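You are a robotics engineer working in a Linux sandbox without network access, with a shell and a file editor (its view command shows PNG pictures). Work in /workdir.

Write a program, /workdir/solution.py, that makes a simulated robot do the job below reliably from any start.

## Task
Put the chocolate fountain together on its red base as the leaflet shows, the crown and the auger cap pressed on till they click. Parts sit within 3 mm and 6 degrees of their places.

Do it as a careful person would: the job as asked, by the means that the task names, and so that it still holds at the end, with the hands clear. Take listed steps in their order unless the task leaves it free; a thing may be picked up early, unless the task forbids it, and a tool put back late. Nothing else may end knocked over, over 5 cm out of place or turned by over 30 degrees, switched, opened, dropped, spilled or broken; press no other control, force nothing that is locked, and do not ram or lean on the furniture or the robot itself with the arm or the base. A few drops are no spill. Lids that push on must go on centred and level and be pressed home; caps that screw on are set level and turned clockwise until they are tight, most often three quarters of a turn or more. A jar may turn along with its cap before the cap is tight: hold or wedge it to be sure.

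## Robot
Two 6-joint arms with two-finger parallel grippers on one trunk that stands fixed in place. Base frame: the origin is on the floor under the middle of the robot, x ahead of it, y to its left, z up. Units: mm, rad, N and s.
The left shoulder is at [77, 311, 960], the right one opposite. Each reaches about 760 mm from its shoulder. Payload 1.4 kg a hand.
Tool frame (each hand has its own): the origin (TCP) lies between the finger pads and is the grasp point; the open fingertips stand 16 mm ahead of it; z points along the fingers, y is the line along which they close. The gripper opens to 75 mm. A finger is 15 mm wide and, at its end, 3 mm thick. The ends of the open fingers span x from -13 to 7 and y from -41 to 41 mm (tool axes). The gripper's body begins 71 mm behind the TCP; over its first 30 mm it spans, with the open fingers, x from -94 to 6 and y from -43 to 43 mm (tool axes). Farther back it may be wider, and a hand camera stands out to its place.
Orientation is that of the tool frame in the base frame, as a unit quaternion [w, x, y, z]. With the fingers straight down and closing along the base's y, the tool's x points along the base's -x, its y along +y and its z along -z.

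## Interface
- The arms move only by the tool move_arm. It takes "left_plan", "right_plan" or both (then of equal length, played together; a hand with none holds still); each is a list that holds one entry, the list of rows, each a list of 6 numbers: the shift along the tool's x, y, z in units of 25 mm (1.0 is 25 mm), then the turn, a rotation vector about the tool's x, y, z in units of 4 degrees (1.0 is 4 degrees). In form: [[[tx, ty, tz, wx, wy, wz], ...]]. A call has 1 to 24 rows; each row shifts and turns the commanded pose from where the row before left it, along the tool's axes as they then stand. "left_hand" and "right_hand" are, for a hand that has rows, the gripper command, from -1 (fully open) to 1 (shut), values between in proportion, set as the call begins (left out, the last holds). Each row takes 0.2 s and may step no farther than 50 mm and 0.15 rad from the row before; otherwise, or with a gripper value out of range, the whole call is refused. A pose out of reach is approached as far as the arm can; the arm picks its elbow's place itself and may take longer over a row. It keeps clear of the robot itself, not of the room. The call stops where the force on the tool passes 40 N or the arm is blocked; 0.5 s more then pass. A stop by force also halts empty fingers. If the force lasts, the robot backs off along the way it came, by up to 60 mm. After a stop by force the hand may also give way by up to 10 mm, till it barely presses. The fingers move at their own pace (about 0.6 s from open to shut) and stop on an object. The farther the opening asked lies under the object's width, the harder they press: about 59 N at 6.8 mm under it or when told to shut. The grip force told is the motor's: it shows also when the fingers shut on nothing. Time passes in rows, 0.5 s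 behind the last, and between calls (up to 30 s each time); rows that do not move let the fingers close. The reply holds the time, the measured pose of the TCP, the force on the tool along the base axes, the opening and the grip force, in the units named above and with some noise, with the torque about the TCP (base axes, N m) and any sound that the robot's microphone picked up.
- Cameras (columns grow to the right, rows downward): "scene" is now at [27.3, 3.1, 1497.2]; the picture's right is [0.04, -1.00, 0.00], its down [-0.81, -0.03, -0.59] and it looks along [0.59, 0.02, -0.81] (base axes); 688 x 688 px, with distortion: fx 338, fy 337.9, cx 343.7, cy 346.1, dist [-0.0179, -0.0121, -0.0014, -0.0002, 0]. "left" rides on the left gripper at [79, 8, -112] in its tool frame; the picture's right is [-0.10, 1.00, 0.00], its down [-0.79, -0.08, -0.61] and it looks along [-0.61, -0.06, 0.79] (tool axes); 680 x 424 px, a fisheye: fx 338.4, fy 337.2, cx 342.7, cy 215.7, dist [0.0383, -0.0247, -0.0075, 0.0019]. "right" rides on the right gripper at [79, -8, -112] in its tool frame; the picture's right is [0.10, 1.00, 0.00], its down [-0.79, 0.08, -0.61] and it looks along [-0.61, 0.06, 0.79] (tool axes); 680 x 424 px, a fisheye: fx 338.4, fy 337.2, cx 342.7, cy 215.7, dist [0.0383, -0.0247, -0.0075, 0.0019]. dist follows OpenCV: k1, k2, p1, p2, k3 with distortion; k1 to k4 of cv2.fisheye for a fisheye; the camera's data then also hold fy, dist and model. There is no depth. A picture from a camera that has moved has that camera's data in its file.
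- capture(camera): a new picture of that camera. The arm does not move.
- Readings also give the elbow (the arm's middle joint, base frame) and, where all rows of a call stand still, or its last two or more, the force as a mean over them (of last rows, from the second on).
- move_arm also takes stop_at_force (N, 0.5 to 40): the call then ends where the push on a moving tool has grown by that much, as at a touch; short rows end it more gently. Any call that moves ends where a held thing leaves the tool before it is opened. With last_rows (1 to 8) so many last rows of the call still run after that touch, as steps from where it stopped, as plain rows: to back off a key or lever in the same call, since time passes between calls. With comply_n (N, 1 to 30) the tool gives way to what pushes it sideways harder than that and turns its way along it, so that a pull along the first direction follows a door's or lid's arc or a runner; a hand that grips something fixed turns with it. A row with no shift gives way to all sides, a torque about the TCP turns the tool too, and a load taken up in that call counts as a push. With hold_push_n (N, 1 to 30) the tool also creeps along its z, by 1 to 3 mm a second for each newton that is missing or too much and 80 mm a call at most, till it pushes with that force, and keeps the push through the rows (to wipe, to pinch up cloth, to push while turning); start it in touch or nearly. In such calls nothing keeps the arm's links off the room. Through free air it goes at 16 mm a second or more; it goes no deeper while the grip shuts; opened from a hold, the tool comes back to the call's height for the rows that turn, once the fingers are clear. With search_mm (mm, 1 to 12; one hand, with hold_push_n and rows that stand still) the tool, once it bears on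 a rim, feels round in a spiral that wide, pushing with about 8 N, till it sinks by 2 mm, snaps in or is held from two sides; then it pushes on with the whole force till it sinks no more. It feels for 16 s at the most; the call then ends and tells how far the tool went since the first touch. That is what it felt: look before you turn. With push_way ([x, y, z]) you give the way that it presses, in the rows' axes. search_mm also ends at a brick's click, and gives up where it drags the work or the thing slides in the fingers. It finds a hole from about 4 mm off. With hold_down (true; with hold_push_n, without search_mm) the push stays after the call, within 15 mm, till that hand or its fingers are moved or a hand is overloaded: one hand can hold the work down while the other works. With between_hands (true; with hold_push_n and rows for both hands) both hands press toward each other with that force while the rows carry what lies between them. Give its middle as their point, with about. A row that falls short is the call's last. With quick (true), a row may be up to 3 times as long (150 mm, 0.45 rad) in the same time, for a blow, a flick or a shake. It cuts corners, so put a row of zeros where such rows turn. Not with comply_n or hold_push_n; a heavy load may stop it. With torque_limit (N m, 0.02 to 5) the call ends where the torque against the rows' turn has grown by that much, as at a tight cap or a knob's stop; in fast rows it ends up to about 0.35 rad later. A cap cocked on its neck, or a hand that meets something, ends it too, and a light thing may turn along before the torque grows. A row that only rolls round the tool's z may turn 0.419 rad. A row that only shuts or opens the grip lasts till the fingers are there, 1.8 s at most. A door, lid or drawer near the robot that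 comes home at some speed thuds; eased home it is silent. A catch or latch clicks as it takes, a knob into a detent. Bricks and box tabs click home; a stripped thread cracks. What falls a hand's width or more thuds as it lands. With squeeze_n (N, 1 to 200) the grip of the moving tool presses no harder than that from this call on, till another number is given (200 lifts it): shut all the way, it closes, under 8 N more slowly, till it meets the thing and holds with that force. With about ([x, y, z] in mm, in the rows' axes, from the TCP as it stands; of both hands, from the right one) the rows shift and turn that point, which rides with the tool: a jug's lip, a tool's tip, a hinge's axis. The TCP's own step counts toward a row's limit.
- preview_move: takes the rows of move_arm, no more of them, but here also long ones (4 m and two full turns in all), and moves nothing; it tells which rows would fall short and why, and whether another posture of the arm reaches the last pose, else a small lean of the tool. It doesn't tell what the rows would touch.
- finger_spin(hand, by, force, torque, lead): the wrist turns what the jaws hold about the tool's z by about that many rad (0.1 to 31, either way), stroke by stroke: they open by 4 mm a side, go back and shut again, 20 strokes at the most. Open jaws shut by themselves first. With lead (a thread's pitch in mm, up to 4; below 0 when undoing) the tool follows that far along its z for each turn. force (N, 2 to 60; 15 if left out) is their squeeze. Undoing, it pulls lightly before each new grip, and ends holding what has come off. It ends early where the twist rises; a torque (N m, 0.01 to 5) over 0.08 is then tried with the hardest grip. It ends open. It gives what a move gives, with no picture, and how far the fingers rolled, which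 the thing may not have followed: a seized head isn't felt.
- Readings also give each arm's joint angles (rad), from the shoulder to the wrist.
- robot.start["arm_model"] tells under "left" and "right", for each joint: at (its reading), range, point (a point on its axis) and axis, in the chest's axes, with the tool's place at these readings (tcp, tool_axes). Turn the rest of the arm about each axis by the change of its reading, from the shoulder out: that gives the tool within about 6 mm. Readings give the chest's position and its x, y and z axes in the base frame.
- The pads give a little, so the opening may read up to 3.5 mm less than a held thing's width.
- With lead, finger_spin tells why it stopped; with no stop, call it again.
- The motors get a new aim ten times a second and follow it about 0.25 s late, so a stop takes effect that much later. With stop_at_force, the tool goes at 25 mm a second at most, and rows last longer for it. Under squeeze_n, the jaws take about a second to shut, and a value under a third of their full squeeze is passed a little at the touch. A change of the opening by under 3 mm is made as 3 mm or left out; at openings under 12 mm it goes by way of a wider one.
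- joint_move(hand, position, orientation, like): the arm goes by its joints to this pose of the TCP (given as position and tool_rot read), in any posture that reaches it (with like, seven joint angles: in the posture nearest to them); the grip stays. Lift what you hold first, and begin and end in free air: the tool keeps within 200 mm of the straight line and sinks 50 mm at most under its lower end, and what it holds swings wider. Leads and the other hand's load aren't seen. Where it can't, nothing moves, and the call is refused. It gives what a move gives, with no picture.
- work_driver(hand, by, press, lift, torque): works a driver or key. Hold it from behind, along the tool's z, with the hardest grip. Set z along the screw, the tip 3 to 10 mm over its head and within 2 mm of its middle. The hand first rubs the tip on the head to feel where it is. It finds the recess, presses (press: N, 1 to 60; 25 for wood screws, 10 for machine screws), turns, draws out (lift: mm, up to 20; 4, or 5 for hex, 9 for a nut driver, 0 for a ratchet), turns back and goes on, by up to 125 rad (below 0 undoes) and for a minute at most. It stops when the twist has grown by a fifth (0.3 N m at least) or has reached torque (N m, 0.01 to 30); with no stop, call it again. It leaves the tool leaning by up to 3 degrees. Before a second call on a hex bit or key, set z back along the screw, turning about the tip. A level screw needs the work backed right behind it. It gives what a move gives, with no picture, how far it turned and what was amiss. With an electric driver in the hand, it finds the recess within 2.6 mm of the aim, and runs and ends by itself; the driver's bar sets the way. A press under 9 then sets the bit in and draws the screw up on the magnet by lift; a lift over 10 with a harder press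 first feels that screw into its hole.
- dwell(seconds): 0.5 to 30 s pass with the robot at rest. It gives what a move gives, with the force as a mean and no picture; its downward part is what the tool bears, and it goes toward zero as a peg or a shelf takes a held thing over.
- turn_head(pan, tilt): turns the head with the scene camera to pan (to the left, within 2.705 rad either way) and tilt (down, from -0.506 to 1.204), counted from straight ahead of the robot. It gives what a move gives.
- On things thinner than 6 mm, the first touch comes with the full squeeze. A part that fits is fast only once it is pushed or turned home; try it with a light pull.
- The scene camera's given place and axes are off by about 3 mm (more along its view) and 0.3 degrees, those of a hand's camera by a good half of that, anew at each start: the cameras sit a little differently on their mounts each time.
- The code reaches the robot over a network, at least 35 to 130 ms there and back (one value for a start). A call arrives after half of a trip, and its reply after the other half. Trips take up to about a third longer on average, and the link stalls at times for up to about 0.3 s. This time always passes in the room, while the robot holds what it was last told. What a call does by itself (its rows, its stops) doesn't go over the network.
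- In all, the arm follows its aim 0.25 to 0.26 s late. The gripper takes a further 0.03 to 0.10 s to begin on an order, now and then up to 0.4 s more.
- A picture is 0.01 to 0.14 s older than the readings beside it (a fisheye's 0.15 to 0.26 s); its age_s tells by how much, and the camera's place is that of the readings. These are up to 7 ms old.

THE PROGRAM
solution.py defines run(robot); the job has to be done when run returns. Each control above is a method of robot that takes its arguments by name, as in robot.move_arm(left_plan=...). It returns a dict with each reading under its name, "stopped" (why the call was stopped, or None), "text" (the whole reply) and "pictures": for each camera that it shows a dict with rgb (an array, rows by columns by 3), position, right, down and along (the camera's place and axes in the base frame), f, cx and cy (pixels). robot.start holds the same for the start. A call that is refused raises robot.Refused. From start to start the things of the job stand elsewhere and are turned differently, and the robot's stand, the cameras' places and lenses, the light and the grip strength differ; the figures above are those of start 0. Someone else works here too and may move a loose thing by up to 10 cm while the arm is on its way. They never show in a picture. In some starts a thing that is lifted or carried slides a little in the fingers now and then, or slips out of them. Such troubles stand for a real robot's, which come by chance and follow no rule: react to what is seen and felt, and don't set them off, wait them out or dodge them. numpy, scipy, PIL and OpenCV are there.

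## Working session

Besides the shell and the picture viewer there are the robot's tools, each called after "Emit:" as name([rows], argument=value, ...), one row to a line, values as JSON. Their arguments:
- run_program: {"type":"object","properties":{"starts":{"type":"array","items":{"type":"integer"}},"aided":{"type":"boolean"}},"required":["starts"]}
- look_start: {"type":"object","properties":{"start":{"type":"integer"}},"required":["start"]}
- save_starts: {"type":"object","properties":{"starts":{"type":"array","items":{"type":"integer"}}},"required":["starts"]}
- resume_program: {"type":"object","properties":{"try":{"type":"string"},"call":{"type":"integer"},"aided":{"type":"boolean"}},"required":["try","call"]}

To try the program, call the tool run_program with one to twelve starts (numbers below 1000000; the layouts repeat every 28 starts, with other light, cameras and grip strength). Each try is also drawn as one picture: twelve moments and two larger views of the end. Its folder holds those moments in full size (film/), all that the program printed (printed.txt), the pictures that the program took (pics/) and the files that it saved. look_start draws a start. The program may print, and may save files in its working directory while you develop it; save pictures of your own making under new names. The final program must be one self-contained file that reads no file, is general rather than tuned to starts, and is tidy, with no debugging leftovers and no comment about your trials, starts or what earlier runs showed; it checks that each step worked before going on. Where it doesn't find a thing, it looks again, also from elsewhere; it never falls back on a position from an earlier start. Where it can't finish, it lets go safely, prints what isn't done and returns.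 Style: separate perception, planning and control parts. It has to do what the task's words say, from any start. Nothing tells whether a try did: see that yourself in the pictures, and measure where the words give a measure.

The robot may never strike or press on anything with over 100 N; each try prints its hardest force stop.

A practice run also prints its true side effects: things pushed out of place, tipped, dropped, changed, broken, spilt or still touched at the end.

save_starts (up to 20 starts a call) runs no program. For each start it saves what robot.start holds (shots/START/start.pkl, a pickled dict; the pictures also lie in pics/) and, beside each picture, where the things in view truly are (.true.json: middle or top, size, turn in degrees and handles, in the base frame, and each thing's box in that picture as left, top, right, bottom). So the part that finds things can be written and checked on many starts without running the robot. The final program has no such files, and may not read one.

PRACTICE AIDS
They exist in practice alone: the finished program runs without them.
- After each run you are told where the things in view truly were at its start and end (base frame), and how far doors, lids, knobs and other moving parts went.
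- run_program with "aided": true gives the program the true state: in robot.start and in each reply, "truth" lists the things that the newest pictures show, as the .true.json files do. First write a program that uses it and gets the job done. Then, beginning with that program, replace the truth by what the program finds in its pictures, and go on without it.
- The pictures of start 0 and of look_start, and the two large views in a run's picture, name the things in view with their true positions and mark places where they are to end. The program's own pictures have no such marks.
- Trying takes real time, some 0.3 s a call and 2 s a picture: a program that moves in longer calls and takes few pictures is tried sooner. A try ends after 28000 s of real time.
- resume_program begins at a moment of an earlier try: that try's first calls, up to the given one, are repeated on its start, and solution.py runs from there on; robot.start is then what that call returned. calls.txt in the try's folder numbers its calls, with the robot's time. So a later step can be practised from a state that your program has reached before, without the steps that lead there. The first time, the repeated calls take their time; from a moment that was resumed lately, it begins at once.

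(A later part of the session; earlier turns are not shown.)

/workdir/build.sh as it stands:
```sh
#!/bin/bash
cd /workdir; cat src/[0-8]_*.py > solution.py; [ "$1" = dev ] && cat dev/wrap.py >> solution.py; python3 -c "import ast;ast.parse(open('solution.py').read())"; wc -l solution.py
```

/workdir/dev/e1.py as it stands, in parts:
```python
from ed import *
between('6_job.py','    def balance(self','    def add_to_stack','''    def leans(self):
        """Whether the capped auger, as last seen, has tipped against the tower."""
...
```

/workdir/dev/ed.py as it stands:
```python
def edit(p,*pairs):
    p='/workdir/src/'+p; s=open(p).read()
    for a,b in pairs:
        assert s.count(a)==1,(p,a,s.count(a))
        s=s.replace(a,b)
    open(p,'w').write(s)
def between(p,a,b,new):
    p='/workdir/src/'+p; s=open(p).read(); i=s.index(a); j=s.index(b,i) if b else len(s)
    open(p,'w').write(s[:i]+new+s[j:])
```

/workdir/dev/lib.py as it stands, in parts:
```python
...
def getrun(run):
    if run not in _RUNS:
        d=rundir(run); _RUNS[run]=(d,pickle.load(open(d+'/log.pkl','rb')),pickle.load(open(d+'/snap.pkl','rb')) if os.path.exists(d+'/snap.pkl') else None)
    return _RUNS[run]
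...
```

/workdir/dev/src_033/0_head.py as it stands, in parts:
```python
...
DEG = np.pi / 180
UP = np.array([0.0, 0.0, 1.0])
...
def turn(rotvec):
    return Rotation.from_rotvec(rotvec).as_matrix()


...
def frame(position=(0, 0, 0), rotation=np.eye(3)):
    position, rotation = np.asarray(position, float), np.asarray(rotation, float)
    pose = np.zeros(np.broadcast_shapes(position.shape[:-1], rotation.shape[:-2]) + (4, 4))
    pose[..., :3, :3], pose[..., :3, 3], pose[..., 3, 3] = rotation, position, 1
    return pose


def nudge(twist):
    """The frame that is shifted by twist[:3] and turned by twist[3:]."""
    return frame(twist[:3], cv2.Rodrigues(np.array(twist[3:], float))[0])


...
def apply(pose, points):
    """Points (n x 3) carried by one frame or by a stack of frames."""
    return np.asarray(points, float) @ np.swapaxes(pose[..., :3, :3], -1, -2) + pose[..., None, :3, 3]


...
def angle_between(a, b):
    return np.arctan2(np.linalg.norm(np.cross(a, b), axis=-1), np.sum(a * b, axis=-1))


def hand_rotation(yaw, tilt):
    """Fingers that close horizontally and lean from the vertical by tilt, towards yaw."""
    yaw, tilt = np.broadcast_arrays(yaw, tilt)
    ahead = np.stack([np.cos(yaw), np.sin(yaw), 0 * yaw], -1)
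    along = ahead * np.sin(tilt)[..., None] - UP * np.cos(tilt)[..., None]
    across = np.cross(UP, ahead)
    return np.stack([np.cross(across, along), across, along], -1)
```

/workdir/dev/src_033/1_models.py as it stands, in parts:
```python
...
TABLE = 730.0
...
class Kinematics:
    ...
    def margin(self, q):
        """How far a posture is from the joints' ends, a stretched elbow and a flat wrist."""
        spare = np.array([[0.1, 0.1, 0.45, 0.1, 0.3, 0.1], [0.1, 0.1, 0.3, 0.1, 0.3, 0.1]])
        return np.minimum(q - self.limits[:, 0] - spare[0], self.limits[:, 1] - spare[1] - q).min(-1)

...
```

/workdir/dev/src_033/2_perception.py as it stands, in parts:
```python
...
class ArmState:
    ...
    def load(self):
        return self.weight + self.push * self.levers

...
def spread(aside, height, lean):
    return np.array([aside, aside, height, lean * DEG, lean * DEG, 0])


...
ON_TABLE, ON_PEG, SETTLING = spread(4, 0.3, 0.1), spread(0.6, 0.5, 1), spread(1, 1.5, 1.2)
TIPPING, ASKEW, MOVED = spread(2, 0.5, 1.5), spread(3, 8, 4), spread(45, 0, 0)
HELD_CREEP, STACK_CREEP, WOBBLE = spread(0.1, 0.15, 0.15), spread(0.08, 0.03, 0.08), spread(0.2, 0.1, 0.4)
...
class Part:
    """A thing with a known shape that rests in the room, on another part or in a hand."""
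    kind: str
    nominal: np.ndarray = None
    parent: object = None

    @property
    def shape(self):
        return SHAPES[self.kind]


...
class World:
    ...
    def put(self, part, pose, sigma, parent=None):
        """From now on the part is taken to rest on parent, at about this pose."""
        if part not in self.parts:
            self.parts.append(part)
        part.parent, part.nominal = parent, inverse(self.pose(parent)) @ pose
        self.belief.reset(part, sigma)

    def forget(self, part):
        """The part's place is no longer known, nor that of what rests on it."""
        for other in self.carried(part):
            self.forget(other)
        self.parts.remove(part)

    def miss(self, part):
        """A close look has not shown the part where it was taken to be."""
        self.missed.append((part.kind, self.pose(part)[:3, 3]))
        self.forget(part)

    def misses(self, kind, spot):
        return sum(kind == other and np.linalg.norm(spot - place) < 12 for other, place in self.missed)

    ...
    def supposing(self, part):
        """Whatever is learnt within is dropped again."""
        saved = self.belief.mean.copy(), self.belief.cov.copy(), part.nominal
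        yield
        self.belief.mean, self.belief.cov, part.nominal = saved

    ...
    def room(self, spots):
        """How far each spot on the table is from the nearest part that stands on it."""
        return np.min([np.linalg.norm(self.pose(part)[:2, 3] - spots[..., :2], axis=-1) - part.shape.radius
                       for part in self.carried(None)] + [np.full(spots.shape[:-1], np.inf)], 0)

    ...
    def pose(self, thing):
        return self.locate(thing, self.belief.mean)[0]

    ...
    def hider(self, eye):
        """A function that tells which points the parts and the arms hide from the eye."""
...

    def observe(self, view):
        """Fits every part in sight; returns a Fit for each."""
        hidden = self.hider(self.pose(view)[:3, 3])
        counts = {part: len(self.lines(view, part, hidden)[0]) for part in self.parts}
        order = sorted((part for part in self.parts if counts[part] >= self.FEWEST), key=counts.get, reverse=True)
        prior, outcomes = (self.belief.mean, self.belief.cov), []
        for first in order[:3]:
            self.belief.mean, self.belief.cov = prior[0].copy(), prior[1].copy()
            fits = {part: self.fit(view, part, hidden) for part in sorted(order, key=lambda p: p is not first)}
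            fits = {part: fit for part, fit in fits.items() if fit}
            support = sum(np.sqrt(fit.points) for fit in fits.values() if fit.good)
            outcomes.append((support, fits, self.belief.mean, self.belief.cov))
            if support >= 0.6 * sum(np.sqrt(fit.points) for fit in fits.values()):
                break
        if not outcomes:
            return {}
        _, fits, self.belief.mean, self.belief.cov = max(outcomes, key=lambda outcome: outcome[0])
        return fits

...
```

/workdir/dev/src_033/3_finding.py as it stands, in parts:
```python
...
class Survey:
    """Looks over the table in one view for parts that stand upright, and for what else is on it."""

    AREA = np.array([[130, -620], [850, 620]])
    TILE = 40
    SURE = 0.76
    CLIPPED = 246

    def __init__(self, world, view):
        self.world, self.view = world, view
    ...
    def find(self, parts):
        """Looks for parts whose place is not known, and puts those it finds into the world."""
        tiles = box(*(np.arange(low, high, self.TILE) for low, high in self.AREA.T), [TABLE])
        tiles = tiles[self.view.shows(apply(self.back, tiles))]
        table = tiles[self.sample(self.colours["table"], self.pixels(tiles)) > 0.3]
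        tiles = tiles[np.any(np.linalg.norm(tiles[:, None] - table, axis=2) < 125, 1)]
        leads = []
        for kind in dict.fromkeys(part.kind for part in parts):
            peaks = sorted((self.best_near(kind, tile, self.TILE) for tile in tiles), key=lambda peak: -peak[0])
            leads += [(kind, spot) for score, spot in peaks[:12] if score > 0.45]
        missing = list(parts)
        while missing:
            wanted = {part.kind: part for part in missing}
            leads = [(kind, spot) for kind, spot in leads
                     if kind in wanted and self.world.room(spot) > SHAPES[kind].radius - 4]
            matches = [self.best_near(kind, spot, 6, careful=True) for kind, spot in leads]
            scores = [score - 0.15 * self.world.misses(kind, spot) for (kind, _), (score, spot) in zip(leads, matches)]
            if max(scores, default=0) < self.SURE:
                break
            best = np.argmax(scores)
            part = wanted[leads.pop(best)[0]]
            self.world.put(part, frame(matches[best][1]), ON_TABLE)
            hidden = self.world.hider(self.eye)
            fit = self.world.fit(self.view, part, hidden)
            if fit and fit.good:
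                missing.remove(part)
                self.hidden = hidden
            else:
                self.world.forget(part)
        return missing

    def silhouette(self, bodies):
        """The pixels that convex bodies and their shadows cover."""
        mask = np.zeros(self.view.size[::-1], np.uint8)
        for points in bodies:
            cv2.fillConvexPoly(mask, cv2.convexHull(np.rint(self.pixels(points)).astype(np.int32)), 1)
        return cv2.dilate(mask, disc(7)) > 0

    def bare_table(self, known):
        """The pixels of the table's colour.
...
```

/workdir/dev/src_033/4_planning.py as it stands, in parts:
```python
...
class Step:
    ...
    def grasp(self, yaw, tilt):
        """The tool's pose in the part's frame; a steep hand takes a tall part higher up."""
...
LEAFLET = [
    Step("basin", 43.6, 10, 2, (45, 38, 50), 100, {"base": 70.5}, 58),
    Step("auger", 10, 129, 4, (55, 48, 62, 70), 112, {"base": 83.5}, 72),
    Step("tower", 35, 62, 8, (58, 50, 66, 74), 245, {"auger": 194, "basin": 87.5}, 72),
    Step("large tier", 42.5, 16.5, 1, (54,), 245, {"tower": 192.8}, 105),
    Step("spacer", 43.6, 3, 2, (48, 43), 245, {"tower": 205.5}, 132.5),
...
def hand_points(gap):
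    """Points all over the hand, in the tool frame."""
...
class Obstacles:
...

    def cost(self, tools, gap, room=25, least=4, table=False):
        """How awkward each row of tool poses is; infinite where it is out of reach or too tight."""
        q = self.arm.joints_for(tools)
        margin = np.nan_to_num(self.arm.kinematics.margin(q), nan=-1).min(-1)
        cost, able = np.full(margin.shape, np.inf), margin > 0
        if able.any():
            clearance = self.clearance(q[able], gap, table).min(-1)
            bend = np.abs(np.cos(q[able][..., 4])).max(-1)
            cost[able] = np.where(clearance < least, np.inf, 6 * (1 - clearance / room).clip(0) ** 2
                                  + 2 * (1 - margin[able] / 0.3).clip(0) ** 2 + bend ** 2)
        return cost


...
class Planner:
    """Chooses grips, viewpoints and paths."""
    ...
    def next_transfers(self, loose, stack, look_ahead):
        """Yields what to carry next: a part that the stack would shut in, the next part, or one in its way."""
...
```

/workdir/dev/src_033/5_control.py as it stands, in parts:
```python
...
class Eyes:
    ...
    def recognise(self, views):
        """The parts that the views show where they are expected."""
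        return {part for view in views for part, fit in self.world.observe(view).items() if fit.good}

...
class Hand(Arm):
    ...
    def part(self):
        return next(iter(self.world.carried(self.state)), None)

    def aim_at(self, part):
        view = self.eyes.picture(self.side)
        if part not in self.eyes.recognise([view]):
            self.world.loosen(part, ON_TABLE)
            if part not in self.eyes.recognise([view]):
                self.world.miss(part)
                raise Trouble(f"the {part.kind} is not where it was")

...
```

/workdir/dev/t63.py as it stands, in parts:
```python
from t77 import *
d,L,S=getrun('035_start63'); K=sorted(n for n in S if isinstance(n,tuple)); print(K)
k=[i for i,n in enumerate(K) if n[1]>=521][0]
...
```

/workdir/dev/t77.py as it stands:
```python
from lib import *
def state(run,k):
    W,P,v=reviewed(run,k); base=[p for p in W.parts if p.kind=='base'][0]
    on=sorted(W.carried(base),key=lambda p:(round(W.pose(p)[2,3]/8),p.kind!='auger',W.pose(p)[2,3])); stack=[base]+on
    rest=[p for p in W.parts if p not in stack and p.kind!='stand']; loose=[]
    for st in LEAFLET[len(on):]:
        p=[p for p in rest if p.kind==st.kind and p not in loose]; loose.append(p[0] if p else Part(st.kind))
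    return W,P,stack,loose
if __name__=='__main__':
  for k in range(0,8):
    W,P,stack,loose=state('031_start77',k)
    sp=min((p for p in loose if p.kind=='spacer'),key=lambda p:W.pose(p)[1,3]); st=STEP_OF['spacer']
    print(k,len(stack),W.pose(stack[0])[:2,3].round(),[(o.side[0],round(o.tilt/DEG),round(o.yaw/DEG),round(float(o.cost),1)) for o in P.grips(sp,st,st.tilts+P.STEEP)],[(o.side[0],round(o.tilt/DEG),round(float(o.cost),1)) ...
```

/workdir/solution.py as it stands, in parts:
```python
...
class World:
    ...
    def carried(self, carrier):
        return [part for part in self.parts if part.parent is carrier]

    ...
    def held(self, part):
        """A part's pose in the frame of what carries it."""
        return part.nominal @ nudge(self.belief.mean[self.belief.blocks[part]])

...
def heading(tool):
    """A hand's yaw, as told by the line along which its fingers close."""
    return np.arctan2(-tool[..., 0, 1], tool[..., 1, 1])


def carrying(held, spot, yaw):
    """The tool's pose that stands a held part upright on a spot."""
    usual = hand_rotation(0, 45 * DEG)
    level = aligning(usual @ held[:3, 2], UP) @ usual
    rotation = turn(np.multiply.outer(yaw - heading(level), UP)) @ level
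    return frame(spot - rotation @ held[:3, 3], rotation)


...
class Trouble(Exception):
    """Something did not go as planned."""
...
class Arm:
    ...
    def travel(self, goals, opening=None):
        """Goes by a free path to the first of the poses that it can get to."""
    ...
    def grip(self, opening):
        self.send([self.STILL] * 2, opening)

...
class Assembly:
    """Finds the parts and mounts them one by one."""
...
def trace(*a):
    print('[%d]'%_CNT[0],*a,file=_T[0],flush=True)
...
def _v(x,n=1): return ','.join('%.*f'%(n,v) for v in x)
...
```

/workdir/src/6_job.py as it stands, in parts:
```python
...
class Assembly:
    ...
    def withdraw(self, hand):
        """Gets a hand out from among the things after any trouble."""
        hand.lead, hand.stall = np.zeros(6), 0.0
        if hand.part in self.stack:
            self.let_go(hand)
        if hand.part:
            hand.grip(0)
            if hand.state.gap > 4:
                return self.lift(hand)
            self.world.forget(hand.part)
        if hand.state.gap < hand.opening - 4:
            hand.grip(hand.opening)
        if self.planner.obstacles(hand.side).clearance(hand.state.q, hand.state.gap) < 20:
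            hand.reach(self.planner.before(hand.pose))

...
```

View /workdir/dev/a.png

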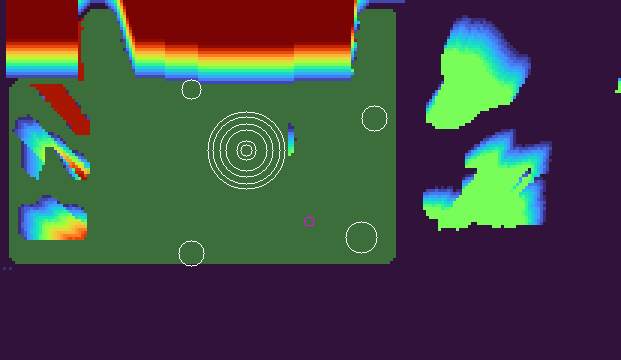

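```bash
cd /workdir/dev; export OMP_NUM_THREADS=1 OPENBLAS_NUM_THREADS=1; rm -rf src_034; cp -r ../src src_034; python - <<'E'
from ed import *
edit('2_perception.py',
("TIPPING, ASKEW, MOVED = spread(2, 0.5, 1.5), spread(3, 8, 4), spread(45, 0, 0)",
 "TIPPING, ASKEW, PROPPED, MOVED = spread(2, 0.5, 1.5), spread(3, 8, 4), spread(6, 3, 4), spread(45, 0, 0)"),
("""    parent: object = None

""","""    parent: object = None
    fallen: bool = False    # out of the fingers, so that it need not stand upright

"""),
("""    def observe(self, view):
""","""    def prop_up(self, view, part, spot):
        \"\"\"Finds how a fallen part near a spot leans on something; returns whether any way of leaning fits.\"\"\"
        def merit(pose):
            self.put(part, pose, PROPPED)
            with self.supposing(part):
                fit = self.fit(view, part, self.hider(self.pose(view)[:3, 3]))
            return fit.quality * fit.good if fit else 0

        radius = part.shape.start[0, 0]
        best = max((frame([*spot[:2], TABLE + radius * np.sin(lean)], turn([lean * np.cos(a), lean * np.sin(a), 0]))
                    for lean in np.array([9, 17, 25]) * DEG for a in np.arange(0, 360, 40) * DEG), key=merit)
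        return merit(best) > self.CONVINCING and part in self.recognise(view)

    def observe(self, view):
"""))
E
cat > t62.py <<'E'
from lib import *
run=sys.argv[1]; kind=sys.argv[2]; ims=[]
for n in map(int,sys.argv[3].split(',')):
    W,v=load(run,n); ps=[p for p in W.parts if p.kind==kind]; part=ps[0] if ps else Part(kind)
    spot=np.array(list(map(float,sys.argv[4].split(','))))
    if ps: W.forget(part)
    W.observe(v); res=[]; t=time.time(); radius=part.shape.start[0,0]
    for lean in np.array([0,9,17,25])*DEG:
        for a in np.arange(0,360 if lean else 1,40)*DEG:
            W.put(part,frame([*spot[:2],TABLE+radius*np.sin(lean)],turn([lean*np.cos(a),lean*np.sin(a),0])),PROPPED)
            with W.supposing(part):
                f=W.fit(v,part,W.hider(W.pose(v)[:3,3])); P=W.pose(part)
            if f: res.append((round(float(f.quality),2),bool(f.good),f.points,round(lean/DEG),round(a/DEG),P[:3,3].round(),(P[:2,2]/DEG).round()))
    res.sort(key=lambda r:-r[0]); print(n,v.camera,'%.1fs'%(time.time()-t))
    for r in res[:4]: print('  ',*r)
E
python t62.py 035_start62 "large tier" 264,267,273,326 414,4
```

```text
264 scene 0.3s
   0.82 True 96 17 120 [411.   5. 746.] [10.  6.]
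   0.8 True 93 9 80 [414.   5. 739.] [9. 4.]
   0.79 True 92 9 160 [414.   5. 738.] [7. 6.]
   0.78 True 92 9 120 [414.   5. 739.] [8. 5.]
267 left 0.5s
   0.86 True 347 9 120 [414.   5. 738.] [7. 6.]
   0.84 True 351 9 80 [414.   5. 738.] [7. 6.]
   0.84 True 349 9 160 [414.   5. 738.] [7. 6.]
   0.82 True 351 9 40 [414.   5. 738.] [7. 6.]
273 left 0.5s
   0.98 True 137 0 0 [413.   4. 736.] [7. 5.]
   0.98 True 146 9 200 [413.   5. 739.] [7. 5.]
   0.98 True 152 17 200 [413.   6. 741.] [7. 5.]
   0.97 True 148 9 160 [413.   5. 739.] [7. 5.]
326 right 0.5s
   0.84 True 93 9 120 [412.   5. 739.] [7. 5.]
   0.77 True 175 9 80 [412.   7. 738.] [7. 5.]
   0.77 True 96 9 160 [412.   5. 739.] [7. 5.]
   0.76 True 186 0 0 [412.   6. 738.] [7. 5.]
```

```bash
cd /workdir/dev; export OMP_NUM_THREADS=1 OPENBLAS_NUM_THREADS=1; python - <<'E'
from ed import *
between('2_perception.py','    def prop_up(','    def observe(','''    def prop_up(self, view, part, spot):
        """Fits a part near a spot as leaning on something; returns whether the view bears that out."""
        def fitted(pose):
            self.put(part, pose, PROPPED)
            fit = self.fit(view, part, self.hider(self.pose(view)[:3, 3]))
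            return fit.quality if fit and fit.good else 0

        def merit(pose):
            with self.supposing(part):
                return fitted(pose)

        self.put(part, frame(spot), PROPPED)
        poses = [frame([*spot[:2], TABLE + part.shape.radius * np.sin(lean)], hand_rotation(way, 0).T @ turn([0, lean, 0]))
                 for lean in np.array([9, 17, 25]) * DEG for way in np.arange(0, 360, 40) * DEG]
        return fitted(max(poses, key=merit)) > 0.7

''')
edit('2_perception.py',
("""        poses = [frame([*spot[:2], TABLE + part.shape.radius * np.sin(lean)], hand_rotation(way, 0).T @ turn([0, lean, 0]))
                 for lean in np.array([9, 17, 25]) * DEG for way in np.arange(0, 360, 40) * DEG]
""","""        pivots = [np.array([np.cos(a), np.sin(a), 0]) for a in np.arange(0, 360, 40) * DEG]
        poses = [frame([*spot[:2], TABLE + part.shape.radius * np.sin(lean)], turn(pivot * lean))
                 for lean in np.array([9, 17, 25]) * DEG for pivot in pivots]
"""),
("np.linalg.norm(spot - place) < 12","np.linalg.norm((spot - place)[:2]) < 12"))
edit('3_finding.py',
("""        missing = list(parts)
        while missing:
""","""        missing = self.place_upright(parts, leads)
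        return [part for part in missing if not (part.fallen and self.place_leaning(part, leads))]

    def place_upright(self, parts, leads):
        \"\"\"Puts parts at the leads that match them best; returns the parts that are left.\"\"\"
        missing = list(parts)
        while missing:
"""),
("""        return missing

    def silhouette""","""        return missing

    def place_leaning(self, part, leads):
        for spot in [spot for kind, spot in leads if kind == part.kind and self.world.room(spot) > -10][:4]:
            if self.world.prop_up(self.view, part, spot):
                return True
            self.world.forget(part)
        return False

    def silhouette"""),
("for parts that stand upright, and for what else","for the parts, and for what else"),
("and puts those it finds into the world.","and puts those it finds into the world; returns the rest."))
edit('4_planning.py',
("room=25, least=4, table=False","room=25, least=2, table=False"),
("""        cost, able = np.full(margin.shape, np.inf), margin > 0
""","""        lowest = apply(tools, hand_points(round(gap)))[..., 2].min((-2, -1))
        cost, able = np.full(margin.shape, np.inf), (margin > 0) & (lowest > TABLE)
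"""),
("""            cost[able] = np.where(clearance < least, np.inf, 6 * (1 - clearance / room).clip(0) ** 2
                                  + 2 * (1 - margin[able] / 0.3).clip(0) ** 2 + bend ** 2)
""","""            tightness = np.where(clearance < least, np.inf, 6 * (1 - clearance / room).clip(0) ** 2)
            cost[able] = tightness + 4 * (clearance < 4) + 2 * (1 - margin[able] / 0.3).clip(0) ** 2 + bend ** 2
"""))
edit('5_control.py',
("""                self.world.miss(part)
""","""                if not (part.fallen and self.world.prop_up(view, part, self.world.pose(part)[:3, 3])):
                    self.world.miss(part)
"""))
edit('6_job.py',
("""            self.world.forget(hand.part)
""","""            hand.part.fallen = True
            self.world.forget(hand.part)
"""))
E
awk 'length>120{print FILENAME": "FNR}' ../src/*.py
cat > t_low.py <<'E'
from lib import *
for st in LEAFLET:
    print(st.kind,[(t,round(float(apply(st.grasp(0,t*DEG),hand_points(round(st.opening)))[:,2].min()),1)) for t in st.tilts+Planner.STEEP])
E
python t_low.py; cat > t63b.py <<'E'
from t77 import *
W,P,stack,loose=state('035_start63',8)
t=next(P.next_transfers(loose,stack,True),None); print(t and (t.part.kind,t.side,t.tilt/DEG,t.yaw/DEG,t.cost,t.stopover))
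for n in (264,):
    W,v=load('035_start62',n); part=[p for p in W.parts if p.kind=='large tier']; part=part[0] if part else Part('large tier'); part.fallen=True
    W.observe(v); print(Survey(W,v).find([part]),W.pose(part)[:3,2:].T)
E
python t63b.py
```

```text
basin [(45, 10.0), (38, 10.0), (50, 10.0), (36, 10.0), (20, 10.0), (0, 10.0), (-18, 10.0), (-30, 10.0)]
auger [(55, 123.4), (48, 129.0), (62, 105.8), (70, 86.0), (36, 129.0), (20, 129.0), (0, 129.0), (-18, 129.0), (-30, 129.0)]
tower [(58, 48.8), (50, 62.0), (66, 28.8), (74, 9.4), (36, 98.5), (20, 98.5), (0, 98.5), (-18, 98.5), (-30, 98.5)]
large tier [(54, 13.5), (36, 16.5), (20, 16.5), (0, 16.5), (-18, 16.5), (-30, 16.5)]
spacer [(48, 3.0), (43, 3.0), (36, 3.0), (20, 3.0), (0, 3.0), (-18, 3.0), (-30, 3.0)]
medium tier [(50, 16.5), (45, 16.5), (54, 13.5), (36, 16.5), (20, 16.5), (0, 16.5), (-18, 16.5), (-30, 16.5)]
spacer [(48, 3.0), (43, 3.0), (36, 3.0), (20, 3.0), (0, 3.0), (-18, 3.0), (-30, 3.0)]
small tier [(50, 16.5), (45, 16.5), (54, 13.5), (36, 16.5), (20, 16.5), (0, 16.5), (-18, 16.5), (-30, 16.5)]
crown [(50, 15.0), (45, 15.0), (54, 12.0), (36, 15.0), (20, 15.0), (0, 15.0), (-18, 15.0), (-30, 15.0)]
cap [(48, 6.0), (43, 6.0), (38, 6.0), (36, 6.0), (20, 6.0), (0, 6.0), (-18, 6.0), (-30, 6.0)]
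('spacer', 'left', np.float64(48.0), np.float64(-18.0), np.float64(8.906313680776725), None)
[Part(kind='large tier', nominal=array([[  1.  ,   0.  ,   0.  , 755.71],
       [  0.  ,   0.99,  -0.16,  80.  ],
       [  0.  ,   0.16,   0.99, 738.57],
       [  0.  ,   0.  ,   0.  ,   1.  ]]), parent=None, fallen=True)] [[  0.    -0.16   0.99]
 [755.71  80.   738.57]]
```

```bash
cd /workdir/dev; export OMP_NUM_THREADS=1 OPENBLAS_NUM_THREADS=1; cat > t63b.py <<'E'
from t77 import *
for n in (264,273,326):
    W,v=load('035_start62',n); part=[p for p in W.parts if p.kind=='large tier']
    if part: W.forget(part[0])
    part=Part('large tier',fallen=True); W.observe(v); Survey.SURE=5; t=time.time()
    print(Survey(W,v).find([part])==[],W.pose(part)[:3,2:].T.ravel(),time.time()-t)
E
python t63b.py
cat > x7.py <<'E'

# ---- dev only: let go of each tier and the crown once, half over a neighbour
_DROPPED=set(); _RNG=np.random.default_rng(); _bring=Assembly.bring_over
def _dropping(A,hand):
    part,W=hand.part,A.world
    if part.kind in ('large tier','medium tier','small tier','crown') and part.kind not in _DROPPED:
        _DROPPED.add(part.kind); here=W.pose(part)[:3,3]
        others=sorted((p for p in W.carried(None) if p.kind not in('base','stand')),key=lambda p:np.linalg.norm(W.pose(p)[:3,3]-here))
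        for other in others[:3]:
            a=_RNG.uniform(0,7); r=_RNG.uniform(0.5,1)*(part.shape.radius+other.shape.radius)*0.8
            spot=W.pose(other)[:3,3]+[r*np.cos(a),r*np.sin(a),48]
            try: hand.travel([carrying(W.held(part),spot,heading(hand.pose))])
            except NoPath: continue
            hand.grip(min(75,hand.state.gap+9)); trace('DROP FOUND',part.kind,'on',other.kind,_v(spot,0),'r',int(r))
            raise Trouble('drop '+part.kind[:3])
    return _bring(A,hand)
Assembly.bring_over=_dropping
E
cd ..; ./build.sh dev; cat dev/x7.py >> solution.py
```

```text
False [  0.    -0.16   0.99 755.71  80.   738.57] 1.8965754508972168
False [  0.    -0.16   0.99 752.5   80.   738.57] 2.2799034118652344
True [  0.13  -0.02   0.99 629.13 572.66 730.23] 2.055238962173462
2194 solution.py
```

Emit:
run_program(starts=[66,67,68,69,71,72], aided=true)

```text
start 66: the program ran to its end; ended at 1029 s after 777 calls; force stops 0; side effects: none; picture: runs/036_start66/film.png
truly, at the start (base frame, mm): fountain base middle [544.0, -18.0, 772.0], turned 162.0 degrees; fountain basin middle [575.0, 178.0, 745.0], turned -91.0 degrees; fountain auger middle [618.0, -256.0, 819.0], turned -84.0 degrees; fountain tower middle [498.0, -275.0, 797.0], turned -34.0 degrees; large tier middle [402.0, 182.0, 743.0], turned -63.0 degrees; tier spacer middle [400.0, -65.0, 738.0], turned 81.0 degrees; medium tier middle [525.0, -167.0, 743.0], turned -90.0 degrees; tier spacer middle [386.0, 8.0, 738.0], turned 123.0 degrees; small tier middle [378.0, -269.0, 743.0], turned -62.0 degrees; fountain crown middle [400.0, -163.0, 742.0], turned 60.0 degrees; auger cap middle [557.0, -316.0, 742.0], turned -171.0 degrees; pump spring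 middle [400.0, 333.0, 768.0], turned -90.0 degrees; green tea towel middle [477.0, -508.0, 747.0], its own corners [[456.0, -419.0, 731.0], [415.0, -475.0, 731.0], [550.0, -587.0, 731.0], [575.0, -461.0, 732.0]], 27% lying open; peg stand middle [618.0, -256.0, 741.0], turned -84.0 degrees; small parts board middle [400.0, 363.0, 742.0], turned -90.0 degrees; pump plunger middle [510.0, 313.0, 774.0], turned -90.0 degrees
truly, at the end (base frame, mm): fountain base middle [544.0, -18.0, 772.0], turned 162.0 degrees; fountain basin middle [545.0, -18.0, 803.0], turned -110.0 degrees; fountain auger middle [544.0, -19.0, 881.0], turned -23.0 degrees; fountain tower middle [546.0, -18.0, 869.0], turned -19.0 degrees; large tier middle [546.0, -18.0, 849.0], turned -102.0 degrees; medium tier middle [546.0, -18.0, 880.0], turned 13.0 degrees; small tier middle [545.0, -18.0, 912.0], turned -30.0 degrees; fountain crown middle [546.0, -18.0, 938.0], turned 48.0 degrees; auger cap middle [544.0, -19.0, 961.0], turned -87.0 degrees; valve ball middle [400.0, 393.0, 749.0], turned -90.0 degrees; pump spring middle [400.0, 333.0, 768.0], turned -90.0 degrees; small parts board middle [400.0, 363.0, 742.0], turned -90.0 degrees; sauce crock middle [510.0, 523.0, 782.0], turned -90.0 degrees; green tea towel middle [477.0, -508.0, 747.0], its own corners [[456.0, -419.0, 731.0], [415.0, -475.0, 731.0], [550.0, -587.0, 731.0], [575.0, -461.0, 732.0]], 27% lying open; pump plunger middle [510.0, 313.0, 774.0], turned -90.0 degrees; spout head middle [538.0, 397.0, 747.0], turned -90.0 degrees
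Trouble: drop lar
Trouble: the large tier is not where it was
Trouble: drop med
Trouble: drop sma
All parts are mounted.
wall 1346 cpu 91

start 67: the program ran to its end; ended at 1075 s after 775 calls; force stops 0; side effects: none; picture: runs/036_start67/film.png
truly, at the start (base frame, mm): fountain base middle [530.0, -15.0, 772.0], turned -87.0 degrees; fountain basin middle [533.0, 173.0, 745.0], turned -89.0 degrees; fountain auger middle [564.0, -279.0, 819.0], turned -95.0 degrees; fountain tower middle [489.0, -290.0, 797.0], turned 48.0 degrees; large tier middle [365.0, 183.0, 743.0], turned -103.0 degrees; tier spacer middle [334.0, 43.0, 738.0], turned -5.0 degrees; medium tier middle [491.0, -171.0, 743.0], turned -79.0 degrees; tier spacer middle [313.0, -67.0, 738.0], turned -132.0 degrees; small tier middle [345.0, -304.0, 743.0], turned 41.0 degrees; fountain crown middle [384.0, -187.0, 742.0], turned 124.0 degrees; auger cap middle [653.0, -261.0, 742.0], turned 94.0 degrees; peg stand middle [564.0, -279.0, 741.0], turned -95.0 degrees; pump spring middle [350.0, 333.0, 768.0], turned -90.0 degrees; green tea towel middle [427.0, -508.0, 747.0], its own corners [[406.0, -419.0, 731.0], [365.0, -475.0, 731.0], [500.0, -587.0, 731.0], [525.0, -461.0, 732.0]], 27% lying open; pump plunger middle [460.0, 313.0, 774.0], turned -90.0 degrees; small parts board middle [350.0, 363.0, 742.0], turned -90.0 degrees
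truly, at the end (base frame, mm): fountain base middle [530.0, -15.0, 772.0], turned -87.0 degrees; fountain basin middle [531.0, -15.0, 803.0], turned -107.0 degrees; fountain auger middle [530.0, -15.0, 881.0], turned -61.0 degrees; fountain tower middle [531.0, -15.0, 869.0], turned 112.0 degrees; large tier middle [531.0, -14.0, 849.0], turned -59.0 degrees; medium tier middle [531.0, -15.0, 880.0], turned 20.0 degrees; small tier middle [532.0, -15.0, 912.0], turned 62.0 degrees; fountain crown middle [531.0, -15.0, 938.0], turned 107.0 degrees; auger cap middle [530.0, -15.0, 961.0], turned 129.0 degrees; valve ball middle [350.0, 393.0, 749.0], turned -90.0 degrees; pump spring middle [350.0, 333.0, 768.0], turned -90.0 degrees; small parts board middle [350.0, 363.0, 742.0], turned -90.0 degrees; sauce crock middle [460.0, 523.0, 782.0], turned -90.0 degrees; green tea towel middle [427.0, -508.0, 747.0], its own corners [[406.0, -419.0, 731.0], [365.0, -475.0, 731.0], [500.0, -587.0, 731.0], [525.0, -461.0, 732.0]], 27% lying open; pump plunger middle [460.0, 313.0, 774.0], turned -90.0 degrees; spout head middle [488.0, 397.0, 747.0], turned -90.0 degrees
Trouble: drop lar
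Trouble: drop med
Trouble: drop sma
All parts are mounted.
wall 1298 cpu 90

start 68: the program ran to its end; ended at 1413 s after 1083 calls; force stops 0; side effects: none; picture: runs/036_start68/film.png
truly, at the start (base frame, mm): fountain base middle [543.0, -18.0, 772.0], turned -89.0 degrees; fountain basin middle [578.0, 166.0, 745.0], turned -87.0 degrees; fountain auger middle [597.0, -228.0, 819.0], turned -102.0 degrees; fountain tower middle [526.0, -259.0, 797.0], turned -87.0 degrees; large tier middle [397.0, 184.0, 743.0], turned -166.0 degrees; tier spacer middle [380.0, -125.0, 738.0], turned 24.0 degrees; medium tier middle [488.0, -157.0, 743.0], turned 6.0 degrees; tier spacer middle [412.0, 1.0, 738.0], turned 130.0 degrees; small tier middle [428.0, -286.0, 743.0], turned -88.0 degrees; fountain crown middle [313.0, -229.0, 742.0], turned 151.0 degrees; auger cap middle [572.0, -316.0, 742.0], turned -135.0 degrees; peg stand middle [597.0, -228.0, 741.0], turned -102.0 degrees; pump spring middle [400.0, 333.0, 768.0], turned -90.0 degrees; green tea towel middle [477.0, -508.0, 747.0], its own corners [[456.0, -419.0, 731.0], [415.0, -475.0, 731.0], [550.0, -587.0, 731.0], [575.0, -461.0, 732.0]], 27% lying open; small parts board middle [400.0, 363.0, 742.0], turned -90.0 degrees; pump plunger middle [510.0, 313.0, 774.0], turned -90.0 degrees
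truly, at the end (base frame, mm): fountain base middle [544.0, -18.0, 772.0], turned -89.0 degrees; fountain basin middle [544.0, -18.0, 803.0], turned -101.0 degrees; large tier middle [543.0, -17.0, 849.0], turned -166.0 degrees; medium tier middle [543.0, -17.0, 880.0], turned -18.0 degrees; small tier middle [544.0, -17.0, 911.0], turned -48.0 degrees; fountain crown middle [544.0, -18.0, 938.0], turned -94.0 degrees; auger cap middle [544.0, -18.0, 961.0], turned -33.0 degrees; valve ball middle [400.0, 393.0, 749.0], turned -90.0 degrees; pump spring middle [400.0, 333.0, 768.0], turned -90.0 degrees; small parts board middle [400.0, 363.0, 742.0], turned -90.0 degrees; green tea towel middle [477.0, -508.0, 747.0], its own corners [[456.0, -419.0, 731.0], [415.0, -475.0, 731.0], [550.0, -587.0, 731.0], [575.0, -461.0, 732.0]], 27% lying open; sauce crock middle [510.0, 523.0, 782.0], turned -90.0 degrees; pump plunger middle [510.0, 313.0, 774.0], turned -90.0 degrees; spout head middle [538.0, 397.0, 747.0], turned -90.0 degrees; pump barrel middle [600.0, 312.0, 794.0], turned -90.0 degrees; crock lid middle [570.0, 693.0, 744.0], turned -90.0 degrees
Trouble: drop lar
Trouble: the large tier is not where it was
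Trouble: the left arm stopped short: stopped in row 4 (left hand): the held thing left the tool; the commanded pose is now the measured one
Trouble: the large tier is not where it was
Trouble: drop med
Trouble: the medium tier is not where it was
Trouble: drop sma
Trouble: the left arm stopped short: stopped in row 4 (left hand): the held thing left the tool; the commanded pose is now the measured one
Trouble: drop cro
Trouble: the cap is not where it was
All parts are mounted.
wall 1940 cpu 126

start 69: the program ran to its end; ended at 1131 s after 848 calls; force stops 0; side effects: none; picture: runs/036_start69/film.png
truly, at the start (base frame, mm): fountain base middle [446.0, 32.0, 772.0], turned -87.0 degrees; fountain basin middle [479.0, 234.0, 745.0], turned -88.0 degrees; fountain auger middle [492.0, -240.0, 819.0], turned -95.0 degrees; fountain tower middle [519.0, -100.0, 797.0], turned 104.0 degrees; large tier middle [312.0, 228.0, 743.0], turned -90.0 degrees; tier spacer middle [311.0, 2.0, 738.0], turned -110.0 degrees; medium tier middle [415.0, -135.0, 743.0], turned -100.0 degrees; tier spacer middle [235.0, 48.0, 738.0], turned 80.0 degrees; small tier middle [265.0, -237.0, 743.0], turned 6.0 degrees; fountain crown middle [292.0, -108.0, 742.0], turned 74.0 degrees; auger cap middle [298.0, 74.0, 742.0], turned -54.0 degrees; pump spring middle [300.0, 383.0, 768.0], turned -90.0 degrees; pump plunger middle [410.0, 363.0, 774.0], turned -90.0 degrees; peg stand middle [492.0, -240.0, 741.0], turned -95.0 degrees; pump barrel middle [500.0, 363.0, 794.0], turned -90.0 degrees; small parts board middle [300.0, 413.0, 742.0], turned -90.0 degrees
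truly, at the end (base frame, mm): fountain base middle [446.0, 32.0, 772.0], turned -87.0 degrees; fountain basin middle [446.0, 32.0, 803.0], turned -165.0 degrees; fountain auger middle [446.0, 32.0, 881.0], turned -53.0 degrees; fountain tower middle [447.0, 32.0, 869.0], turned 122.0 degrees; large tier middle [446.0, 32.0, 849.0], turned -24.0 degrees; medium tier middle [447.0, 33.0, 880.0], turned -75.0 degrees; small tier middle [447.0, 32.0, 911.0], turned 69.0 degrees; fountain crown middle [447.0, 32.0, 938.0], turned 93.0 degrees; auger cap middle [447.0, 33.0, 961.0], turned -30.0 degrees; pump spring middle [300.0, 383.0, 768.0], turned -90.0 degrees; valve ball middle [300.0, 443.0, 749.0], turned -90.0 degrees; green tea towel middle [377.0, -458.0, 747.0], its own corners [[356.0, -369.0, 731.0], [315.0, -425.0, 731.0], [450.0, -537.0, 731.0], [475.0, -411.0, 732.0]], 27% lying open; small parts board middle [300.0, 413.0, 742.0], turned -90.0 degrees; pump plunger middle [410.0, 363.0, 774.0], turned -90.0 degrees; sauce crock middle [410.0, 573.0, 782.0], turned -90.0 degrees; spout head middle [438.0, 448.0, 747.0], turned -90.0 degrees
Trouble: drop lar
Trouble: the large tier is not where it was
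Trouble: drop med
Trouble: drop sma
Trouble: drop cro
All parts are mounted.
wall 1495 cpu 119

start 71: the program ran to its end; ended at 1089 s after 836 calls; force stops 0; side effects: none; picture: runs/036_start71/film.png
truly, at the start (base frame, mm): fountain base middle [539.0, -15.0, 772.0], turned -80.0 degrees; fountain basin middle [508.0, 172.0, 745.0], turned -89.0 degrees; fountain auger middle [554.0, -270.0, 819.0], turned -83.0 degrees; fountain tower middle [685.0, -280.0, 797.0], turned 94.0 degrees; large tier middle [336.0, 177.0, 743.0], turned -67.0 degrees; tier spacer middle [345.0, 28.0, 738.0], turned 139.0 degrees; medium tier middle [489.0, -171.0, 743.0], turned -78.0 degrees; tier spacer middle [347.0, -80.0, 738.0], turned -175.0 degrees; small tier middle [446.0, -300.0, 743.0], turned -22.0 degrees; fountain crown middle [323.0, -177.0, 742.0], turned -157.0 degrees; auger cap middle [366.0, -245.0, 742.0], turned -45.0 degrees; peg stand middle [554.0, -270.0, 741.0], turned -83.0 degrees; green tea towel middle [427.0, -508.0, 747.0], its own corners [[406.0, -419.0, 731.0], [365.0, -475.0, 731.0], [500.0, -587.0, 731.0], [525.0, -461.0, 732.0]], 27% lying open; pump spring middle [350.0, 333.0, 768.0], turned -90.0 degrees; pump plunger middle [460.0, 313.0, 774.0], turned -90.0 degrees; small parts board middle [350.0, 363.0, 742.0], turned -90.0 degrees
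truly, at the end (base frame, mm): fountain base middle [539.0, -15.0, 772.0], turned -80.0 degrees; fountain basin middle [540.0, -15.0, 803.0], turned -89.0 degrees; fountain auger middle [539.0, -15.0, 881.0], turned -47.0 degrees; large tier middle [540.0, -14.0, 849.0], turned -4.0 degrees; medium tier middle [540.0, -15.0, 880.0], turned -80.0 degrees; small tier middle [540.0, -15.0, 911.0], turned 8.0 degrees; fountain crown middle [540.0, -15.0, 938.0], turned 123.0 degrees; auger cap middle [539.0, -15.0, 961.0], turned 110.0 degrees; valve ball middle [350.0, 393.0, 749.0], turned -90.0 degrees; pump spring middle [350.0, 333.0, 768.0], turned -90.0 degrees; sauce crock middle [460.0, 523.0, 782.0], turned -90.0 degrees; small parts board middle [350.0, 363.0, 742.0], turned -90.0 degrees; green tea towel middle [427.0, -508.0, 747.0], its own corners [[406.0, -419.0, 731.0], [365.0, -475.0, 731.0], [500.0, -587.0, 731.0], [525.0, -461.0, 732.0]], 27% lying open; pump plunger middle [460.0, 313.0, 774.0], turned -90.0 degrees; spout head middle [488.0, 397.0, 747.0], turned -90.0 degrees; pump barrel middle [550.0, 312.0, 794.0], turned -90.0 degrees
Trouble: drop lar
Trouble: drop med
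Trouble: drop sma
Trouble: drop cro
All parts are mounted.
wall 1432 cpu 86

start 72: the program ran to its end; ended at 899 s after 694 calls; force stops 0; side effects: none; picture: runs/036_start72/film.png
truly, at the start (base frame, mm): fountain base middle [555.0, 85.0, 772.0], turned 109.0 degrees; fountain basin middle [580.0, 268.0, 745.0], turned -90.0 degrees; fountain auger middle [650.0, -175.0, 819.0], turned -102.0 degrees; fountain tower middle [455.0, -171.0, 797.0], turned -76.0 degrees; large tier middle [420.0, 334.0, 743.0], turned -179.0 degrees; tier spacer middle [400.0, 108.0, 738.0], turned 172.0 degrees; medium tier middle [521.0, -74.0, 743.0], turned -97.0 degrees; tier spacer middle [374.0, 187.0, 738.0], turned -147.0 degrees; small tier middle [368.0, -151.0, 743.0], turned 30.0 degrees; fountain crown middle [373.0, -39.0, 742.0], turned 103.0 degrees; auger cap middle [620.0, -87.0, 742.0], turned -176.0 degrees; green tea towel middle [477.0, -408.0, 747.0], its own corners [[456.0, -319.0, 731.0], [415.0, -375.0, 731.0], [550.0, -486.0, 731.0], [575.0, -361.0, 732.0]], 27% lying open; peg stand middle [650.0, -175.0, 741.0], turned -102.0 degrees; pump spring middle [400.0, 433.0, 768.0], turned -90.0 degrees
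truly, at the end (base frame, mm): fountain base middle [555.0, 85.0, 772.0], turned 109.0 degrees; fountain basin middle [556.0, 85.0, 803.0], turned -144.0 degrees; fountain auger middle [555.0, 85.0, 881.0], turned -66.0 degrees; fountain tower middle [556.0, 85.0, 869.0], turned -63.0 degrees; large tier middle [556.0, 85.0, 849.0], turned -179.0 degrees; tier spacer middle [556.0, 85.0, 871.0], turned 106.0 degrees; medium tier middle [556.0, 85.0, 880.0], turned -139.0 degrees; tier spacer middle [556.0, 85.0, 902.0], turned 148.0 degrees; small tier middle [555.0, 85.0, 912.0], turned 13.0 degrees; fountain crown middle [598.0, -102.0, 754.0], turned 135.0 degrees; auger cap middle [620.0, -59.0, 742.0], turned -174.0 degrees; pump spring middle [400.0, 433.0, 768.0], turned -90.0 degrees; valve ball middle [400.0, 493.0, 749.0], turned -90.0 degrees; small parts board middle [400.0, 463.0, 742.0], turned -90.0 degrees; green tea towel middle [477.0, -408.0, 747.0], its own corners [[456.0, -319.0, 731.0], [415.0, -375.0, 731.0], [550.0, -486.0, 731.0], [575.0, -361.0, 732.0]], 27% lying open; pump plunger middle [510.0, 413.0, 774.0], turned -90.0 degrees
Trouble: drop lar
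Trouble: drop med
Trouble: the medium tier is not where it was
Trouble: drop sma
Trouble: drop cro
Trouble: the crown is out of reach
Trouble: the crown is out of reach
Trouble: the crown is out of reach
Trouble: the crown is out of reach
Trouble: the crown is out of reach
Trouble: the crown is out of reach
Trouble: the crown is out of reach
Trouble: the crown is out of reach
Not mounted: crown, cap
wall 1075 cpu 84
```

```bash
cd /workdir/dev; export OMP_NUM_THREADS=1 OPENBLAS_NUM_THREADS=1; cat > t_lean.py <<'E'
from lib import *
for d in sorted(glob.glob('/workdir/runs/%s*'%sys.argv[1])):
    run=os.path.basename(d); _,L,S=getrun(run); out=[]; last=None
    for key in [k for k in S if isinstance(k,str)]:
        s=S[key]
        for i,k,nom,par in s['parts']:
            if par is None:
                P=nom@nudge(s['mean'][s['blocks'][i]]); a=angle_between(P[:3,2],UP)/DEG
                if a>2 and last!=(k,round(a/3)): out.append('%s %s %.0f deg z%.0f'%(key[5:],k[:3],a,P[2,3]-730)); last=(k,round(a/3))
    print(run,out)
E
python t_lean.py 036; grep -hE "DROP|FOUND|PICK|TROUBLE" ../runs/036_start68/trace.txt | tail -n +6 | grep -v "TROUBLE in send"| cut -c1-90 | head -24
```

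```text
036_start66 ['260 lar 8 deg z8', '422 med 21 deg z20', '583 sma 19 deg z10']
036_start67 ['256 lar 2 deg z8', '426 med 19 deg z14', '590 sma 28 deg z16']
036_start68 ['552 med 20 deg z15', '726 sma 22 deg z12']
036_start69 ['272 lar 10 deg z9', '466 med 20 deg z17', '632 sma 19 deg z10']
036_start71 ['256 lar 15 deg z15']
036_start72 ['259 lar 8 deg z8', '433 med 12 deg z9', '591 sma 23 deg z14', '687 cro 28 deg z8', '688 cro 29 deg z8']
[336] DROP FOUND large tier on spacer 431,-33,778 r 41
[336] TROUBLE in mount : drop lar
[342] FOUND lar 412,-16,730
[342] PICK large tier 412,-16,730 left tilt 54 yaw -78 cost 3.5 
[345] TROUBLE in aim_at : the large tier is not where it was
[348] FOUND lar 411,-17,734
[348] PICK large tier 411,-17,734 left tilt 54 yaw -78 cost 3.0 
[378] FOUND lar 411,-14,730 spa 410,-6,730
[378] PICK large tier 411,-14,730 left tilt 54 yaw -72 cost 3.9 
[381] TROUBLE in aim_at : the large tier is not where it was
[384] FOUND lar 410,-13,734 spa 410,-18,730
[384] PICK large tier 410,-13,734 right tilt 54 yaw 42 cost 3.8 
[449] PICK spacer 378,-122,730 left tilt 48 yaw -54 cost 0.2 
[511] PICK medium tier 486,-155,730 right tilt 50 yaw -6 cost 0.6 
[539] DROP FOUND medium tier on small tier 420,-236,778 r 47
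[539] TROUBLE in mount : drop med
[544] FOUND med 428,-242,730
[544] PICK medium tier 428,-242,730 left tilt 54 yaw -84 cost 1.9 
[548] TROUBLE in aim_at : the medium tier is not where it was
[552] FOUND med 424,-242,745
[552] PICK medium tier 424,-242,745 right tilt 45 yaw 66 cost 0.8 
[616] PICK spacer 411,-17,730 right tilt 48 yaw 30 cost 0.2 
[682] PICK small tier 426,-284,730 right tilt 50 yaw -66 cost 0.8 
[710] DROP FOUND small tier on crown 349,-217,778 r 39
```

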